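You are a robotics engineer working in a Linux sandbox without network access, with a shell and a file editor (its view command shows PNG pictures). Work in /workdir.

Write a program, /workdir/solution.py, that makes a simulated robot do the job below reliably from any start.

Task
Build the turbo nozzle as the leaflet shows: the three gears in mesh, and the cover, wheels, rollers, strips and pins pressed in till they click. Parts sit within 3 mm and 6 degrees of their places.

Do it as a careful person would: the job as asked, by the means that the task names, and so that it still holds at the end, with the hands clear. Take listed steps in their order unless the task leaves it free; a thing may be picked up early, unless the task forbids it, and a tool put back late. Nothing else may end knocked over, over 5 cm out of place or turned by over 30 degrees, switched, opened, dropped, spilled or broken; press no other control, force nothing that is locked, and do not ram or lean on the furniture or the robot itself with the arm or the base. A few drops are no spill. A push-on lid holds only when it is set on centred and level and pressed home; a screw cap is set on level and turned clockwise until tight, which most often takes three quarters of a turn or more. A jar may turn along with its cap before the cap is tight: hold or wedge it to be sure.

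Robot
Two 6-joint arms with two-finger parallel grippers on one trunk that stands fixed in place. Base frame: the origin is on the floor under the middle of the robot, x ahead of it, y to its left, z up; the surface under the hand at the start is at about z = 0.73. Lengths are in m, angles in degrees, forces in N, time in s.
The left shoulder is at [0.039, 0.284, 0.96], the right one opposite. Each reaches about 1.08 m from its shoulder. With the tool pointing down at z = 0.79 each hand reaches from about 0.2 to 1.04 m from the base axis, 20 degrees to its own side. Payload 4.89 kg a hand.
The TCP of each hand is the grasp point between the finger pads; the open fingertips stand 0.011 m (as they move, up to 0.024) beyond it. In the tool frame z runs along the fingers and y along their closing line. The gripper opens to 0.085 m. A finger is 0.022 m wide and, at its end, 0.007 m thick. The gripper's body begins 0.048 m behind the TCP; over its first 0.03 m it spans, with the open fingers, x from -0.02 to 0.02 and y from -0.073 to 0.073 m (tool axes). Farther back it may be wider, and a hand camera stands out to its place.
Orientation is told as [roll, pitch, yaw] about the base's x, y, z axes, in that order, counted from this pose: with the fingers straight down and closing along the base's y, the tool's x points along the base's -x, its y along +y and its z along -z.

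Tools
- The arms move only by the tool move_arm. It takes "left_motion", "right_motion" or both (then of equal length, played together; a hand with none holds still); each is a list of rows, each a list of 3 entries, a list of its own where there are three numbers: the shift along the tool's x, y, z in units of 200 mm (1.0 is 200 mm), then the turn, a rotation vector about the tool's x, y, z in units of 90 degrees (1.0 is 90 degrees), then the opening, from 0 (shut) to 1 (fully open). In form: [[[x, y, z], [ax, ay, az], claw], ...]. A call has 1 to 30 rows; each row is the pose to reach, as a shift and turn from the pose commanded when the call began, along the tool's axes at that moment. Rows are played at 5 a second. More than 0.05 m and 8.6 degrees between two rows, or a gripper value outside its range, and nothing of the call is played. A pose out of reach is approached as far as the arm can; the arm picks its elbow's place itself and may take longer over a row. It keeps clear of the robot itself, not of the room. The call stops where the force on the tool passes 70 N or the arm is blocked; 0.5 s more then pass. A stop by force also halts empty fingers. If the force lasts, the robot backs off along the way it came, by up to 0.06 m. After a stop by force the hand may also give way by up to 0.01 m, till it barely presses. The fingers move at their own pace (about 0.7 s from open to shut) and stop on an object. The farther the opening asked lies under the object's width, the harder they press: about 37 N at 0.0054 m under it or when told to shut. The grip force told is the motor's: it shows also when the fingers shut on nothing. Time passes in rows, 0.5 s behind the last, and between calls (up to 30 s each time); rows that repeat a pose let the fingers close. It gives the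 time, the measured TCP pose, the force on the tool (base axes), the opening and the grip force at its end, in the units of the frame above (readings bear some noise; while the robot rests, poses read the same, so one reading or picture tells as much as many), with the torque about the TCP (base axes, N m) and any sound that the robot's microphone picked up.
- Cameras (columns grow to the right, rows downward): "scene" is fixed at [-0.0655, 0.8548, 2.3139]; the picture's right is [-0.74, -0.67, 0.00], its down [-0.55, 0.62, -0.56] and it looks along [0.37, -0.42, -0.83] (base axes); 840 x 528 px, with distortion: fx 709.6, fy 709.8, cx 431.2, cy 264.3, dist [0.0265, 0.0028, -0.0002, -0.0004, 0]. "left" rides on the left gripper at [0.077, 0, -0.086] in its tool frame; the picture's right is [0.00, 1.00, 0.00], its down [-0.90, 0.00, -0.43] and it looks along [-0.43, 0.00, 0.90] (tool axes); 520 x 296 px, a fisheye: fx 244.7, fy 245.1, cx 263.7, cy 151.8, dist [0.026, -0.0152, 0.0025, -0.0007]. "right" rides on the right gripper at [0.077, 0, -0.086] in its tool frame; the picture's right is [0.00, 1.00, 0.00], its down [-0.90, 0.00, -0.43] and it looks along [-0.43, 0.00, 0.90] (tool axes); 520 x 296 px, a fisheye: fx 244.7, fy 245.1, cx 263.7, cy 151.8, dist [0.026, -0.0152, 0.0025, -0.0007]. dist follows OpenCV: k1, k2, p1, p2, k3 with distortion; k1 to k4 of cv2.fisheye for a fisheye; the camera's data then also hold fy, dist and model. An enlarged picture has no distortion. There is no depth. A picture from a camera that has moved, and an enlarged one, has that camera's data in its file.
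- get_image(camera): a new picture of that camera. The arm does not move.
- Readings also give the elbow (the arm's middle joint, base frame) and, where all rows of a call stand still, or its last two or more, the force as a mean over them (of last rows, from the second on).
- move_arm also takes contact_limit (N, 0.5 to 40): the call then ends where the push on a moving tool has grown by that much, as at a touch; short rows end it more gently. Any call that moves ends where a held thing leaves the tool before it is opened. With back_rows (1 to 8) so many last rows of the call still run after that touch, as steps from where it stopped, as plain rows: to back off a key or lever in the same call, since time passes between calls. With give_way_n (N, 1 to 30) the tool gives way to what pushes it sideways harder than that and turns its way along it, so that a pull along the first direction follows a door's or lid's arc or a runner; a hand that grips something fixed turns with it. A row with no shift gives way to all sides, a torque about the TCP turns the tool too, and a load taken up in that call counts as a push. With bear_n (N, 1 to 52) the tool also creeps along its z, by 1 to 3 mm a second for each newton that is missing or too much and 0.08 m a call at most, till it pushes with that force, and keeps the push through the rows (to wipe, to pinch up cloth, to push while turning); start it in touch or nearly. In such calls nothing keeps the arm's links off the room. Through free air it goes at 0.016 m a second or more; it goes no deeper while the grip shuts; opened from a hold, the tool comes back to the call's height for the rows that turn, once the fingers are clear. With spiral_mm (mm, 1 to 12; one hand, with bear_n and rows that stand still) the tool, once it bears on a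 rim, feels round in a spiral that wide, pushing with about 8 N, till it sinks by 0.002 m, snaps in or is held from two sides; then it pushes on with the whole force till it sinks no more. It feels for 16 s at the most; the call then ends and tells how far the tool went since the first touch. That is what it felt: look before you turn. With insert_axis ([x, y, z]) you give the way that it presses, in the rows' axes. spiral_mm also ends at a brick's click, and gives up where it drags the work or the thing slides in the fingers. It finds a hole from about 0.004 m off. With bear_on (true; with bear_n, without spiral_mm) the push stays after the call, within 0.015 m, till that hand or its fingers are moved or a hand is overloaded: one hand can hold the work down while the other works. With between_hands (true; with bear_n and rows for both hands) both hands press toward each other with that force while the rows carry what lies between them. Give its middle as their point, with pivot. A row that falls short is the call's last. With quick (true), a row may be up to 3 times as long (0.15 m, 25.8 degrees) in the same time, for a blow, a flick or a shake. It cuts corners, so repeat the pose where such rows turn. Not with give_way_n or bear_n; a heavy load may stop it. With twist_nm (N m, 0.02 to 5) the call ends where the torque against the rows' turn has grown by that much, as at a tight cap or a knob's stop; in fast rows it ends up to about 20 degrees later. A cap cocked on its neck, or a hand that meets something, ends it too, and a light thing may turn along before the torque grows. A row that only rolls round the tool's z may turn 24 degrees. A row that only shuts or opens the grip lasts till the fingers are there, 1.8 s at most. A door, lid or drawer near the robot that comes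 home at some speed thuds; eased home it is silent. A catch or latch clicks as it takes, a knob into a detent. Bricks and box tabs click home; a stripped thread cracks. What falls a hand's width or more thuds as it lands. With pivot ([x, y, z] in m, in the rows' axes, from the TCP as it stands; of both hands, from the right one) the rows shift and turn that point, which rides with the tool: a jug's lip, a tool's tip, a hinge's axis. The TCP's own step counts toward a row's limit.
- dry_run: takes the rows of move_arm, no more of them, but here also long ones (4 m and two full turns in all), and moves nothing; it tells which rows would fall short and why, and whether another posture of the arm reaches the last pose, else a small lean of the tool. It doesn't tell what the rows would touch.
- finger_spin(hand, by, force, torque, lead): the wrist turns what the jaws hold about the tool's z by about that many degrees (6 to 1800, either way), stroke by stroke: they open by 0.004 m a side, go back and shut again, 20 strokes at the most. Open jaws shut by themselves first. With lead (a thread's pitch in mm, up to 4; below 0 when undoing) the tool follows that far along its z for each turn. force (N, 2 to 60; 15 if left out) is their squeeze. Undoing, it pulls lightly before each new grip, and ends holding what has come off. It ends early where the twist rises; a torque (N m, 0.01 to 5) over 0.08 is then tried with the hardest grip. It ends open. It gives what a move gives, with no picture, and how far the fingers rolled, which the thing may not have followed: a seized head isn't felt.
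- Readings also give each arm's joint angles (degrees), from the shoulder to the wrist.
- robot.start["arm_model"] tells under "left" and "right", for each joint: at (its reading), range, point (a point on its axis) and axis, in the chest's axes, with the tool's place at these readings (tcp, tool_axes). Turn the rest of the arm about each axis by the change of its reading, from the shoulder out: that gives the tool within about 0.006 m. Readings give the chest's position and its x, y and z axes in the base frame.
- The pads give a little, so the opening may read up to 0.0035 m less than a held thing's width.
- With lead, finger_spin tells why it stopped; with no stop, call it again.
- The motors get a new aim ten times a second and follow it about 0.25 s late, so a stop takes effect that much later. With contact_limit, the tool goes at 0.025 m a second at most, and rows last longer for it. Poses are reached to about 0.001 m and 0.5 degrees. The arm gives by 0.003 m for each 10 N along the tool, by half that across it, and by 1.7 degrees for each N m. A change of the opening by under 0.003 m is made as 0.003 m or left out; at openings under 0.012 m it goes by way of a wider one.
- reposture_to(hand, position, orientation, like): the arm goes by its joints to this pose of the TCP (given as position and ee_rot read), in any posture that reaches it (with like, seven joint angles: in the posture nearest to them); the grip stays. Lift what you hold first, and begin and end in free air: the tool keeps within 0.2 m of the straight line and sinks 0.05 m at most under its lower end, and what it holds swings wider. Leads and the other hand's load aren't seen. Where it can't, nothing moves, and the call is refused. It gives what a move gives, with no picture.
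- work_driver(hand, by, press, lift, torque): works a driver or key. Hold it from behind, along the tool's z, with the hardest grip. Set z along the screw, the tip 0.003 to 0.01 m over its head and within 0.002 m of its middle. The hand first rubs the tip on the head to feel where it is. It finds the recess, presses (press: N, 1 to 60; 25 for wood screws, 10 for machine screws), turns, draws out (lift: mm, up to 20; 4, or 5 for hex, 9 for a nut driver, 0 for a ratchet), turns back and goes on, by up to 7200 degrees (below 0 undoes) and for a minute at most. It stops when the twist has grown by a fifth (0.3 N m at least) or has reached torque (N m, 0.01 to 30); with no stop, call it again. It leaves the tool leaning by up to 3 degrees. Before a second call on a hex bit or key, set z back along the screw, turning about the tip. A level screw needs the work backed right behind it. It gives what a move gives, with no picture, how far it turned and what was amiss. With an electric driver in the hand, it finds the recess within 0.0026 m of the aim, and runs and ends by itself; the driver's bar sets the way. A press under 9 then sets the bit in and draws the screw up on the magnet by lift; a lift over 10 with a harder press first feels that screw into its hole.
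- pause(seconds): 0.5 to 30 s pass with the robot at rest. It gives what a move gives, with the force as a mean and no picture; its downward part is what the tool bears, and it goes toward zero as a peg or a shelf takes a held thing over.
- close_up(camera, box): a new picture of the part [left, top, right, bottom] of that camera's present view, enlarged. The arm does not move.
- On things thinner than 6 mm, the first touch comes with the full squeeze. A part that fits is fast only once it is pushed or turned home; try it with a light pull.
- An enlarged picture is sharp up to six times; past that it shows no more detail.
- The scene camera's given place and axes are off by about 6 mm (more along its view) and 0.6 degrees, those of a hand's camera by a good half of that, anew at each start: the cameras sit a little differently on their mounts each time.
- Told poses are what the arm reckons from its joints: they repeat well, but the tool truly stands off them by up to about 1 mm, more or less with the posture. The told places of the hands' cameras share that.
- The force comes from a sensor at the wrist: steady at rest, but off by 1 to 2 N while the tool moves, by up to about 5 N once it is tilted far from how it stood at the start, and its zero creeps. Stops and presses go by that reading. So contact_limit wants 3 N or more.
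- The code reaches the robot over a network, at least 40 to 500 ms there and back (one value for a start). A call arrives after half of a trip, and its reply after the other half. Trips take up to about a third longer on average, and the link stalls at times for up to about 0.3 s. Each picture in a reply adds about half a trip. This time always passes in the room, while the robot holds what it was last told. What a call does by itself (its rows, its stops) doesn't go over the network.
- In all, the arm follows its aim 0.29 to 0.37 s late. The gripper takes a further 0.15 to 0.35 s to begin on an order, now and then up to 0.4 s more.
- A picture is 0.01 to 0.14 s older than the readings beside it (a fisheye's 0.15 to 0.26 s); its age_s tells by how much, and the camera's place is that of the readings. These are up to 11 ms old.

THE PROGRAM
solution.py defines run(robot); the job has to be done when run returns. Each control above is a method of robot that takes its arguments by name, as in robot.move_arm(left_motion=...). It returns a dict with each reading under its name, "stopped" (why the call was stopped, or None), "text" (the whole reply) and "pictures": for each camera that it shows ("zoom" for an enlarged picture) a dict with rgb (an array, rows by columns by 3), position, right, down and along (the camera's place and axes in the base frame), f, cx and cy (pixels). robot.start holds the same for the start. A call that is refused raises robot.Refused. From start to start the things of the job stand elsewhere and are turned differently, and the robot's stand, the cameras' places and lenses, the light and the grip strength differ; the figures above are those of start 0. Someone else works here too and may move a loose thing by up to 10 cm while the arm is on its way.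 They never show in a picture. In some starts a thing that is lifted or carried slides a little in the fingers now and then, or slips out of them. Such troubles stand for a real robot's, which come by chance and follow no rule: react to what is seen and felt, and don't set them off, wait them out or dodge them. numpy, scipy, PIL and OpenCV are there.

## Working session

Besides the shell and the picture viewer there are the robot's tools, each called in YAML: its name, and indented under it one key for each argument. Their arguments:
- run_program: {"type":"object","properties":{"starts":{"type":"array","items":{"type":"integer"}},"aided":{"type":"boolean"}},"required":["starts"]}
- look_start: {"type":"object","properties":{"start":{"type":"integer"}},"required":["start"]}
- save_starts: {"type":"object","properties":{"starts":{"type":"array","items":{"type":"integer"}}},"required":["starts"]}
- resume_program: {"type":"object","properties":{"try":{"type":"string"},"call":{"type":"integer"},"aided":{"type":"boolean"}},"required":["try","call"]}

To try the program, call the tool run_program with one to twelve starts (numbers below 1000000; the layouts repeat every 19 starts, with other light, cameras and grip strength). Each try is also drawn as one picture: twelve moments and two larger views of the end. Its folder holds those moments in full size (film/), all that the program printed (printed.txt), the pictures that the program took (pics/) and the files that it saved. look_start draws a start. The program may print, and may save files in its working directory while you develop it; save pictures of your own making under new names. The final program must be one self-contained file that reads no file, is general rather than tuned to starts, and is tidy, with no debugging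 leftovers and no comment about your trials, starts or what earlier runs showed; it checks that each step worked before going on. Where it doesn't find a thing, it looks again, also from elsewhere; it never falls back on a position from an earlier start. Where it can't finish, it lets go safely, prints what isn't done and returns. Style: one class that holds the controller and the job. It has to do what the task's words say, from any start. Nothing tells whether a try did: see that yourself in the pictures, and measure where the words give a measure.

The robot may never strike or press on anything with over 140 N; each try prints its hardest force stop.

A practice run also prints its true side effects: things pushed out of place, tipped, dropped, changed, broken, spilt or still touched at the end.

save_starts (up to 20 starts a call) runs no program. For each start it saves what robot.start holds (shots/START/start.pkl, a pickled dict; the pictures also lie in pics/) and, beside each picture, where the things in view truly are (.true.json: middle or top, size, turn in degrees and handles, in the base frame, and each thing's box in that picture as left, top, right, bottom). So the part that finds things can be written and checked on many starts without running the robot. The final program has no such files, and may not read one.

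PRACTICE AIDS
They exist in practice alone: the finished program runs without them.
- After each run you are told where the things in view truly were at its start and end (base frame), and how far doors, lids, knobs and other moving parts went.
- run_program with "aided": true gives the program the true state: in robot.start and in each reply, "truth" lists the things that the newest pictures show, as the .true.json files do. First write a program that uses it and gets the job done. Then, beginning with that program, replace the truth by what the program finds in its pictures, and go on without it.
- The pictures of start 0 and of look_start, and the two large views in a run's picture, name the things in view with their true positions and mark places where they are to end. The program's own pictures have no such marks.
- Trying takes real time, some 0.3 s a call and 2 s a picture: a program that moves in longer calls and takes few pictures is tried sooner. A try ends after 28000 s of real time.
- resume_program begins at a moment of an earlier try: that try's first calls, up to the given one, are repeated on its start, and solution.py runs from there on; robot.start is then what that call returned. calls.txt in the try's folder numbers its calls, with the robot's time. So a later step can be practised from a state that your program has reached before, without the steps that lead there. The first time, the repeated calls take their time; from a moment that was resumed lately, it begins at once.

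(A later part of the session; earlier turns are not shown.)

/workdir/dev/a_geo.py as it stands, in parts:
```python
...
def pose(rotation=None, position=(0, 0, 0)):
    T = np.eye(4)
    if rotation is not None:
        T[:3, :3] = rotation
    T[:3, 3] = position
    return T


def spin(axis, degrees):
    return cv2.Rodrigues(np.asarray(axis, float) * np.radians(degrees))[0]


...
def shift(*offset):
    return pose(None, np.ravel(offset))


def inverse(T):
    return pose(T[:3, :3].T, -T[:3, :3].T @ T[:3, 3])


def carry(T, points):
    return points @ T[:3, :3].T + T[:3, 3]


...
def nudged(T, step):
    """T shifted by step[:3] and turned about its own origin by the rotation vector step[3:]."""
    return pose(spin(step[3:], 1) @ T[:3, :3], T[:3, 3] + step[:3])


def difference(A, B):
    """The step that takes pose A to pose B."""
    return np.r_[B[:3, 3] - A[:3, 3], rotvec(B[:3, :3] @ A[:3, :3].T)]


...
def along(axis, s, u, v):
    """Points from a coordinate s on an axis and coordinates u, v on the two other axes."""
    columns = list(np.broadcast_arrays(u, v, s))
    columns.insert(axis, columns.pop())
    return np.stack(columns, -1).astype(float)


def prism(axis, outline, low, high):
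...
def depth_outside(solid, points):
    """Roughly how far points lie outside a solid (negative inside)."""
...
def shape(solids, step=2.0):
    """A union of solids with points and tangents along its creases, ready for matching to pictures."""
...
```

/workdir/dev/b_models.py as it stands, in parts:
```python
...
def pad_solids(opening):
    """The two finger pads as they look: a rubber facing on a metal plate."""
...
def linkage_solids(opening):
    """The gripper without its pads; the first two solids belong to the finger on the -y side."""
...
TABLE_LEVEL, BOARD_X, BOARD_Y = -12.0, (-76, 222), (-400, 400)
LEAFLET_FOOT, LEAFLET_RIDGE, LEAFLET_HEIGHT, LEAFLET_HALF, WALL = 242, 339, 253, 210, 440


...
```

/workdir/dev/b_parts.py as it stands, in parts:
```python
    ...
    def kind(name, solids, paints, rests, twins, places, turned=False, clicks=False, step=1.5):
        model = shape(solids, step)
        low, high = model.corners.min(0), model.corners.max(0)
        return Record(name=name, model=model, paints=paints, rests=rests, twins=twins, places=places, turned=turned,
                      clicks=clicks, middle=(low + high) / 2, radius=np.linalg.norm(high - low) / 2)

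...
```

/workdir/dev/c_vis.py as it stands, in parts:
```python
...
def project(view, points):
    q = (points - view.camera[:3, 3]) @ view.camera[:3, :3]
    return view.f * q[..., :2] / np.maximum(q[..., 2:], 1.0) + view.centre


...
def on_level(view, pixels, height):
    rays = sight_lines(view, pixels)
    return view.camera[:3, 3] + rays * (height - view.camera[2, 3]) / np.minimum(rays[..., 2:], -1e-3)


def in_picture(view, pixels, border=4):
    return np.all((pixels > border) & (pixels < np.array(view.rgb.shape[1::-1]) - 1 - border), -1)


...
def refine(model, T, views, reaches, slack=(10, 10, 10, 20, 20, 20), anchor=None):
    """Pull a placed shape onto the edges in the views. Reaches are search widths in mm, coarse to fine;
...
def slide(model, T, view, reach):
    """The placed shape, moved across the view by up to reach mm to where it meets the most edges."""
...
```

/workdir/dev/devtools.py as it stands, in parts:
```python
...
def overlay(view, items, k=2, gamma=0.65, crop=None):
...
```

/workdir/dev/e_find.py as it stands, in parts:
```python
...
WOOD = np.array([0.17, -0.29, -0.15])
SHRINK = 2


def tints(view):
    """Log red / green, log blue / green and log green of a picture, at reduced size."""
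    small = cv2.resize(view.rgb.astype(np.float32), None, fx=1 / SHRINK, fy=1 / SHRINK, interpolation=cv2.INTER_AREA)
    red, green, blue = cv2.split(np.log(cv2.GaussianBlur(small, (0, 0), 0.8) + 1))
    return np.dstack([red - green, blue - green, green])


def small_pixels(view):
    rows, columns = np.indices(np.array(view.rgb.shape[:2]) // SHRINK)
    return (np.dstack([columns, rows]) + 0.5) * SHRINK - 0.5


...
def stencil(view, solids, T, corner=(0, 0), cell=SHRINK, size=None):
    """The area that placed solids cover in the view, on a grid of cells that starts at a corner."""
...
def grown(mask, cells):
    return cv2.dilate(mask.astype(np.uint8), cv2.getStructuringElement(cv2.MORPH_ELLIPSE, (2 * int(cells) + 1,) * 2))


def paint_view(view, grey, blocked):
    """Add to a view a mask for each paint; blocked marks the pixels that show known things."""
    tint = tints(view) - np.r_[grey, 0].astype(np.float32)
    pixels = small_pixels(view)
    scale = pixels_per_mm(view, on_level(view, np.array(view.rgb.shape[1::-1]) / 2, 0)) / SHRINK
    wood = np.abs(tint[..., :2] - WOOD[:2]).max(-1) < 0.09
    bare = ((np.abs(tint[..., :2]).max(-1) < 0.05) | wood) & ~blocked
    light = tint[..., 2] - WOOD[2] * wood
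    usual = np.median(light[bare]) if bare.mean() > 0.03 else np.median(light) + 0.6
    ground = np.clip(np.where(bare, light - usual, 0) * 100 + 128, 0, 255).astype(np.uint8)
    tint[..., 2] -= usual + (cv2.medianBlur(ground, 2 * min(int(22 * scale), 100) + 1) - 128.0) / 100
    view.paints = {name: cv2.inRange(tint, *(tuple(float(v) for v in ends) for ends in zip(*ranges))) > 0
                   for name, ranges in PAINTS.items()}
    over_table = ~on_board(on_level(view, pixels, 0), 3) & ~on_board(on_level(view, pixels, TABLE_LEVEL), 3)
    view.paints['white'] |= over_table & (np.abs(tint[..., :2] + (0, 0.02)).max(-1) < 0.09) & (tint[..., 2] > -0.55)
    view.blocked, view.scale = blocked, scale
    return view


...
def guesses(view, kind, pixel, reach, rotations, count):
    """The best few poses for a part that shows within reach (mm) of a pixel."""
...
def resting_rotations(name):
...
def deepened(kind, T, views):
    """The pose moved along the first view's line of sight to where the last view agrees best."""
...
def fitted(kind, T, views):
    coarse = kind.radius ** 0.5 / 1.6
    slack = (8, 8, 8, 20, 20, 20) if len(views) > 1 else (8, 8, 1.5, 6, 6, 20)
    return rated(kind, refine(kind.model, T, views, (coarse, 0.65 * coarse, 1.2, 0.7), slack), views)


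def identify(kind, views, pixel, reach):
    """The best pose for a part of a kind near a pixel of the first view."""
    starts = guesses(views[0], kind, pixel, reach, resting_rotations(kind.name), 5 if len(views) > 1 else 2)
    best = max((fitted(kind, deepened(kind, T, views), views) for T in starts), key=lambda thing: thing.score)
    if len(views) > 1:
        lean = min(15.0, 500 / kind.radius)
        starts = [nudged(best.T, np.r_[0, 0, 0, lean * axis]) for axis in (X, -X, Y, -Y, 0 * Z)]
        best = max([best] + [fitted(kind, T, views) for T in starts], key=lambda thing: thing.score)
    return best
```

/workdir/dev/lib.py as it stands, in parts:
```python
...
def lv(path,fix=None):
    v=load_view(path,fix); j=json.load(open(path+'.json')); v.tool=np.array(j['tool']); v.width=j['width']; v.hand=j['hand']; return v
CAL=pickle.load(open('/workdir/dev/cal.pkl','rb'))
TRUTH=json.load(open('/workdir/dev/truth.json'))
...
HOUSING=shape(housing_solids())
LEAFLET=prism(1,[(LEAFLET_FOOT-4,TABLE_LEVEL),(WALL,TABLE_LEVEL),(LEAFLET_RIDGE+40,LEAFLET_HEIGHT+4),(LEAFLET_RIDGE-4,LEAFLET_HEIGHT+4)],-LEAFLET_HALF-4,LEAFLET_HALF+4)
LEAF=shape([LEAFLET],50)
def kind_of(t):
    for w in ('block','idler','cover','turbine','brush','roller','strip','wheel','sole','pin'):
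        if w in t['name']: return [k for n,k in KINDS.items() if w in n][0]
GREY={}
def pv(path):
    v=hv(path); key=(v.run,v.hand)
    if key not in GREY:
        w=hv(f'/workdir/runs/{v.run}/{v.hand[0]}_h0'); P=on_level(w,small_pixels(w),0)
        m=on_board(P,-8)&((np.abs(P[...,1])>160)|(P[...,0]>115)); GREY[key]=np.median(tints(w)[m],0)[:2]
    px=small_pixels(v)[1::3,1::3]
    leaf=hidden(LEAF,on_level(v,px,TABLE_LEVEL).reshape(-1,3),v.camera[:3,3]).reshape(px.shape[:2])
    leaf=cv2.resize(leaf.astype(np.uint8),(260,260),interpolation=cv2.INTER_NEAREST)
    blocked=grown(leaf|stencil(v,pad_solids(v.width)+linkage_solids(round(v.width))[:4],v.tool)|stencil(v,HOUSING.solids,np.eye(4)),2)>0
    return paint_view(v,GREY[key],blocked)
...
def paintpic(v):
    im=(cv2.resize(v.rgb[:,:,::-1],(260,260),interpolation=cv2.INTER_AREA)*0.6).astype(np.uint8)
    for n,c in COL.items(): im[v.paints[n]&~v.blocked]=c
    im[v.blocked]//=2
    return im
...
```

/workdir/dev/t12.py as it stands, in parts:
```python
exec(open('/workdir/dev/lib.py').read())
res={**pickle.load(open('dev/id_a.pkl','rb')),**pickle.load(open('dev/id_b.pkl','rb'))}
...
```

View /workdir/pics/m.png

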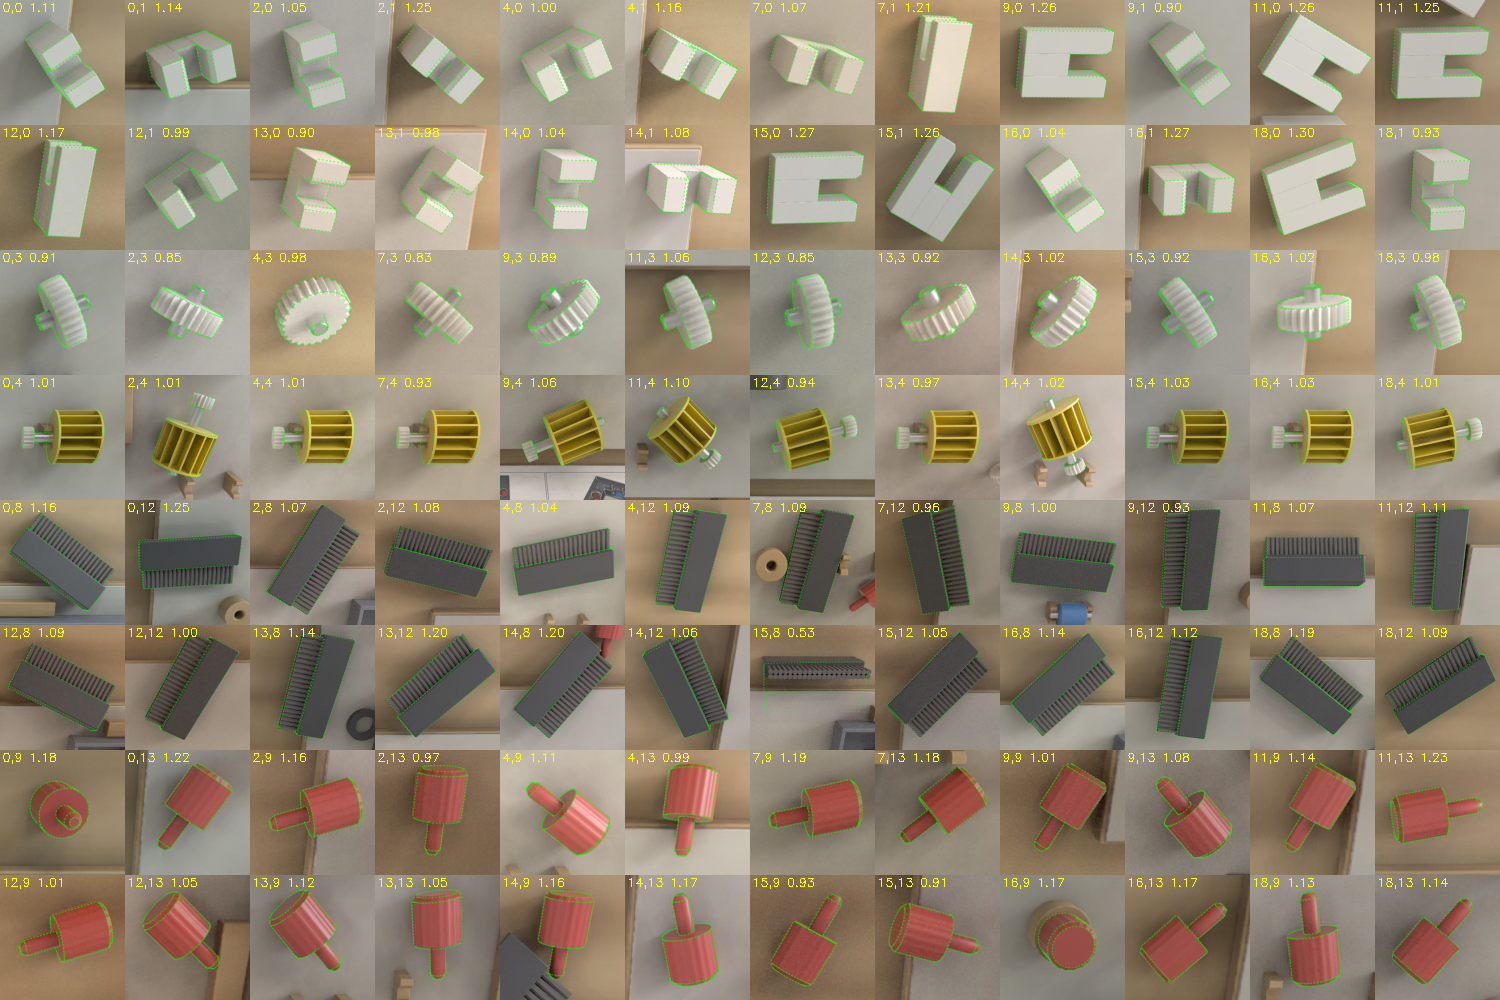

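```bash
cd /workdir; export OMP_NUM_THREADS=1 OPENBLAS_NUM_THREADS=1; cat > dev/t13.py <<'EOF'
exec(open('/workdir/dev/lib.py').read())
p='/workdir/runs/012_start15/r_t08a.png'
V=[pv(p),pv(p.replace('a.png','b.png'))]
t=TRUTH['15'][8]; kind=kind_of(t); c=carry(inverse(V[0].H),1000*np.array(t['centre'])); print(c,t)
T0=pose(spin(Z,t['yaw']+90),c)@shift(-kind.middle)
th=fitted(kind,T0,V); print(th.score,th.share,th.paint,th.gap)
G=guesses(V[0],kind,project(V[0],c),12,resting_rotations(kind.name),5)
for T in G: print(carry(T,kind.middle),T[2,:3])
cv2.imwrite('pics/m.png',np.hstack([overlay(V[0],[(kind.model,th.T)],k=1),cv2.resize(paintpic(V[0]),(520,520)),cv2.resize(paintpic(V[1]),(520,520))]))
EOF
python3 dev/t13.py
```

```text
[ -92.69 -158.59    3.74] {'name': 'bristle strip', 'centre': [0.499, -0.219, 0.747], 'size': [0.07, 0.012, 0.034], 'yaw': 90.0, 'tilt': 0, 'foot_top_z': [0.73, 0.764], 'box': [41, 83, 75, 96]}
0.6503534834831579 0.4415333043783529 0.41764036 -1.7858147721094326
[ -92.94 -160.96    5.  ] [0. 0. 1.]
[ -93.51 -157.19   -2.1 ] [-0.91  0.   -0.42]
[ -84.   -159.33    3.  ] [-1.  0.  0.]
[ -94.78 -157.61   23.  ] [0. 1. 0.]
[ -85.   -160.42    4.47] [-0.91  0.   -0.42]
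```

View /workdir/pics/m.png

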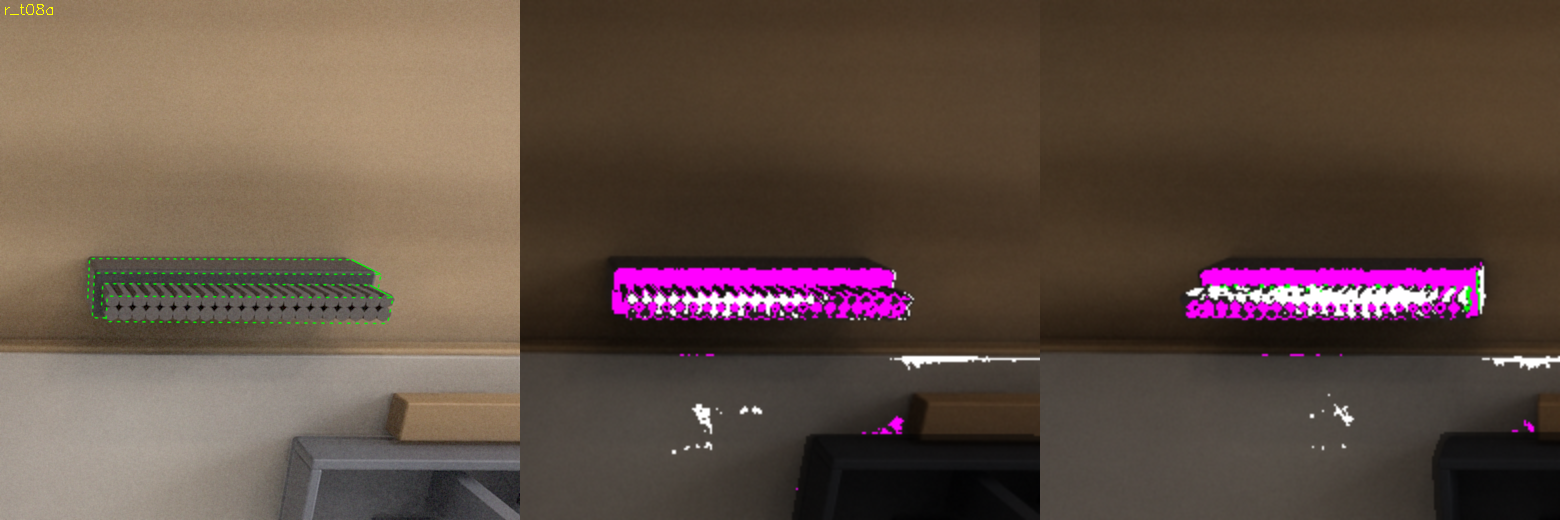

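```bash
cd /workdir; export OMP_NUM_THREADS=1 OPENBLAS_NUM_THREADS=1; python3 - <<'EOF'
s=open('dev/e_find.py').read()
s=s.replace("""    view.paints['white'] |= over_table & (np.abs(tint[..., :2] + (0, 0.02)).max(-1) < 0.09) & (tint[..., 2] > -0.55)
""","""    plain = over_table & (np.abs(tint[..., :2] + (0, 0.02)).max(-1) < 0.1)
    view.paints['white'] |= plain & (tint[..., 2] > -0.55)
    view.paints['black'] |= plain & (tint[..., 2] < -0.3)
""")
s=s[:s.index('def identify')]+'''def best_of(findings):
    return max(findings, key=lambda thing: thing.score)


def identify(kind, views, pixel, reach):
    """The best pose for a part of a kind near a pixel of the first view."""
    starts = guesses(views[0], kind, pixel, reach, resting_rotations(kind.name), 5 if len(views) > 1 else 2)
    if len(views) == 1:
        return best_of(fitted(kind, T, views) for T in starts)
    best = best_of(fitted(kind, T, views) for T in starts[:2] + [deepened(kind, T, views) for T in starts])
    lean = min(15.0, 500 / kind.radius)
    starts = [nudged(best.T, np.r_[0, 0, 0, lean * axis]) for axis in (X, -X, Y, -Y, 0 * Z)]
    return best_of([best] + [fitted(kind, T, views) for T in starts])


def blobs(view, kind, free):
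    """The pixels around which the kind's main paint gathers, the densest first."""
    size = kind.radius / 2.5
    density = cv2.GaussianBlur((view.paints[kind.paints[0]] & free).astype(np.float32), (0, 0), size * view.scale)
    span = 2 * int(size * view.scale) + 1
    peaks = np.argwhere((density >= cv2.dilate(density, np.ones((span, span)))) & (density > 1.3 / size))
    return [(peak[::-1] + 0.5) * SHRINK - 0.5 for peak in sorted(peaks, key=lambda peak: -density[tuple(peak)])[:5]]


def overlap(first, second):
    """Whether two findings claim the same room."""
    for a, b in ((first, second), (second, first)):
        if np.linalg.norm(a.T[:2, 3] - b.T[:2, 3]) > a.kind.radius + b.kind.radius:
            return False
        points = carry(inverse(b.T) @ a.T, 0.7 * a.kind.model.points[::4] + 0.3 * a.kind.middle)
        if np.mean(np.min([depth_outside(solid, points) for solid in b.kind.model.solids], 0) < 1) > 0.3:
            return True
    return False


def search(view, kinds):
    """All parts of some kinds that show in a view."""
    found, free = [], ~view.blocked
    for kind in sorted(kinds, key=lambda kind: (kind.paints[0] in ('black', 'white'), -kind.radius)):
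        for pixel in blobs(view, kind, free):
            thing = identify(kind, [view], pixel, 6 + kind.radius / 4)
            thing.pixel = pixel
            found.append(thing)
            if thing.score > SURE:
                free = free & (grown(stencil(view, kind.model.solids, thing.T), 2) == 0)
    return found


def leaflet_end(view, grey, side):
    """How far the leaflet reaches to one side, or None if its end doesn't show."""
    ys = side * np.arange(100.0, 330, 3)
    points = np.stack([along(1, ys, LEAFLET_FOOT + LEAFLET_SLOPE * h, TABLE_LEVEL + h) for h in (12, 30, 50, 70)])
    pixels = project(view, points)
    tint = cv2.remap(tints(view), ((pixels + 0.5) / SHRINK - 0.5).astype(np.float32), None, cv2.INTER_LINEAR)
    votes = np.where(tint[..., 1] - grey[1] > 0.6 * WOOD[1], 1, -1) * in_picture(view, pixels)
    tally = np.cumsum(votes.sum(0))
    end = np.argmax(tally)
    return ys[end] if min(tally[end], tally[end] - tally[-1]) > 10 else None


def dark_tray(view, blocked, height):
    """Rough poses for the housing: the largest dark patch in a view from above."""
    light = tints(view)[..., 2]
    dark = (light < np.percentile(light[~blocked], 70) - 0.6) & ~blocked
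    dark = cv2.morphologyEx(dark.astype(np.uint8), cv2.MORPH_CLOSE, np.ones((5, 5)))
    dark = cv2.morphologyEx(dark, cv2.MORPH_OPEN, np.ones((21, 21)))
    count, labels, stats, _ = cv2.connectedComponentsWithStats(dark)
    if count < 2:
        return []
    spots = on_level(view, small_pixels(view)[labels == 1 + np.argmax(stats[1:, 4])], height + 10)[:, :2]
    middle, (length, width), yaw = cv2.minAreaRect(spots.astype(np.float32))
    yaw = (yaw + 90 * (length > width) + 90) % 180 - 90
    return [pose(spin(Z, yaw + off), (*middle, height)) @ shift(-21, 0, 0) for off in (0, -4, 4, -8, 8)]
'''
s=s.replace("SHRINK = 2\n","SHRINK = 2\nSURE, LIKELY = 0.95, 0.62\n")
open('dev/e_find.py','w').write(s)
s=open('dev/b_models.py').read()
s=s.replace("LEAFLET_FOOT, LEAFLET_RIDGE, LEAFLET_HEIGHT, LEAFLET_HALF, WALL = 242, 339, 253, 210, 440\n",'''LEAFLET_FOOT, LEAFLET_SLOPE, LEAFLET_TOP, WALL = 242, 0.5, 255, 440


def leaflet_solid(ends):
    ridge = LEAFLET_FOOT + LEAFLET_SLOPE * (LEAFLET_TOP - TABLE_LEVEL)
    return prism(1, [(LEAFLET_FOOT - 3, TABLE_LEVEL), (WALL, TABLE_LEVEL), (ridge, LEAFLET_TOP), (ridge - 12, LEAFLET_TOP)],
                 ends[0] - 4, ends[1] + 4)
''')
open('dev/b_models.py','w').write(s)
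s=open('dev/lib.py').read()
a=s.index('LEAFLET=prism'); b=s.index('def kind_of')
s=s[:a]+"ENDS=pickle.load(open('/workdir/dev/ends.pkl','rb')) if os.path.exists('/workdir/dev/ends.pkl') else {}\n"+s[b:]
s=s.replace("    px=small_pixels(v)[1::3,1::3]\n","    px=small_pixels(v)[1::3,1::3]; LEAF=shape([leaflet_solid(ENDS.get(v.start%19,(-280,280)))],50); v.grey=GREY[key]\n")
open('dev/lib.py','w').write(s)
EOF
cat > dev/t14.py <<'EOF'
exec(open('/workdir/dev/lib.py').read())
E={}
for d in sorted(glob.glob('/workdir/runs/01[0-2]_start*')):
    st=int(d.split('start')[1]); e=[]
    for n,side in (('r',-1),('l',1)):
        v=pv(f'{d}/{n}_s01'); e.append(leaflet_end(v,v.grey,side))
        w=lv(f'{d}/{n}_h0',CAL[v.run,n][0])
        bl=grown(stencil(w,pad_solids(w.width)+linkage_solids(round(w.width))[:4],w.tool),3)>0
        G=dark_tray(w,bl,742.)
        r=max((refine(HOUSING,slide(HOUSING,T,w,25),[w],(5,3,2,1),(10,10,3,1,1,10)) for T in G),key=lambda r:r.share) if G else None
        print('   ',n,difference(v.H,G[0]),difference(v.H,r.T),round(r.share,2))
    print(st,e); E[st]=e
pickle.dump(E,open('dev/ends.pkl','wb'))
EOF
time python3 dev/t14.py | awk '{printf "%s%s", $0, (NR%3?" |":"\n")}' | sed 's/np.float64//g; s/  */ /g'
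```

```text
 r [ 3.41 -3.08 -0.9 0.02 0.19 -0.27] [-0.37 0.26 -0.17 0.07 -0.01 0.02] 0.74 | l [ 6.3 -2.58 -1.81 0.09 -0.09 0.1 ] [-0.23 -0.03 -0.32 0.05 -0.13 -0.01] 0.71 |0 [(-211.0), (208.0)]
 r [ 4.2 -0.47 -0.84 -0.12 0.3 0.31] [ 0.41 -0.06 0.17 -0.13 0.19 0.01] 0.7 | l [ 3.31 -0.36 -0.44 -0.15 -0.07 -0.4 ] [-0.18 0.15 0.15 0.01 0.21 0.02] 0.67 |1 [(-208.0), (211.0)]
 r [ 4.33 -8.62 -1.5 -0.1 0.07 -0.53] [-0.12 0.2 -0.1 0.24 -0.05 0.03] 0.72 | l [ 6.72 -7.54 -0.34 -0.01 0.11 -0.8 ] [ 0.89 -0.44 -3.6 -2.57 -1.13 -0.18] 0.6 |10 [(-166.0), (250.0)]Traceback (most recent call last):
  File "/workdir/dev/t14.py", line 6, in <module>
    v=pv(f'{d}/{n}_s01'); e.append(leaflet_end(v,v.grey,side))
  File "<string>", line 24, in pv
  File "<string>", line 12, in hv
KeyError: ('011_start11', 'r')

real	0m6.850s
user	0m6.741s
sys	0m0.104s
```

```bash
cd /workdir; export OMP_NUM_THREADS=1 OPENBLAS_NUM_THREADS=1; ls -d runs/011*; python3 - <<'EOF'
s=open('dev/t14.py').read()
s=s.replace("    st=int(d.split('start')[1]); e=[]\n","    st=int(d.split('start')[1]); e=[]\n    if (os.path.basename(d),'r') not in CAL: continue\n")
s=s.replace("print('   ',n,difference(v.H,G[0]),difference(v.H,r.T),round(r.share,2))","print(n,np.abs(difference(v.H,G[0])).max().round(0),np.abs(difference(v.H,r.T)).max().round(1),round(r.share,2),end=' | ')")
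s=s.replace("print(st,e)","print(st,np.array(e))")
open('dev/t14.py','w').write(s)
EOF
time python3 dev/t14.py
```

```text
runs/011_start1
runs/011_start10
runs/011_start11
runs/011_start12
runs/011_start2
runs/011_start3
runs/011_start4
runs/011_start5
runs/011_start6
runs/011_start7
runs/011_start8
runs/011_start9
r 3.0 0.4 0.74 | l 6.0 0.3 0.71 | 0 [-211.  208.]
r 4.0 0.4 0.7 | l 3.0 0.2 0.67 | 1 [-208.  211.]
r 9.0 0.2 0.72 | l 8.0 3.6 0.6 | 10 [-166.  250.]
r 6.0 0.4 0.71 | l 5.0 0.4 0.69 | 2 [-256.  160.]
r 5.0 0.4 0.71 | l 5.0 0.2 0.71 | 3 [-244.  175.]
r 3.0 1.0 0.71 | l 5.0 0.4 0.67 | 4 [-208.  211.]
r 4.0 0.5 0.72 | l 4.0 0.5 0.62 | 5 [-217.  202.]
r 4.0 0.4 0.72 | l 3.0 0.1 0.74 | 6 [-208.  211.]
r 4.0 0.3 0.7 | l 6.0 0.4 0.64 | 7 [-202.  217.]
r 5.0 1.3 0.65 | l 3.0 0.2 0.67 | 8 [-211.  208.]
r 4.0 0.6 0.68 | l 6.0 0.4 0.72 | 9 [-211.  208.]
r 4.0 0.2 0.73 | l 6.0 0.6 0.71 | 0 [-211.  208.]
r 4.0 0.4 0.68 | l 4.0 0.5 0.7 | 11 [-211.  211.]
r 4.0 0.3 0.67 | l 4.0 0.3 0.63 | 12 [-211.  211.]
r 5.0 0.7 0.75 | l 3.0 0.6 0.66 | 13 [-211.  211.]
r 5.0 0.9 0.73 | l 6.0 0.4 0.69 | 14 [-160.  259.]
r 5.0 0.3 0.65 | l 3.0 0.8 0.67 | 15 [-211.  211.]
r 3.0 0.4 0.7 | l 4.0 0.7 0.7 | 16 [-199.  220.]
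r 6.0 0.7 0.7 | l 7.0 0.3 0.68 | 18 [-211.  208.]
r 5.0 0.4 0.7 | l 4.0 0.3 0.68 | 2 [-256.  160.]
r 5.0 1.3 0.7 | l 4.0 0.4 0.67 | 4 [-208.  208.]
r 5.0 0.8 0.69 | l 5.0 0.2 0.63 | 7 [-202.  217.]
r 5.0 0.9 0.66 | l 4.0 0.4 0.72 | 9 [-211.  208.]
real	0m52.771s
user	0m52.111s
sys	0m0.441s
```

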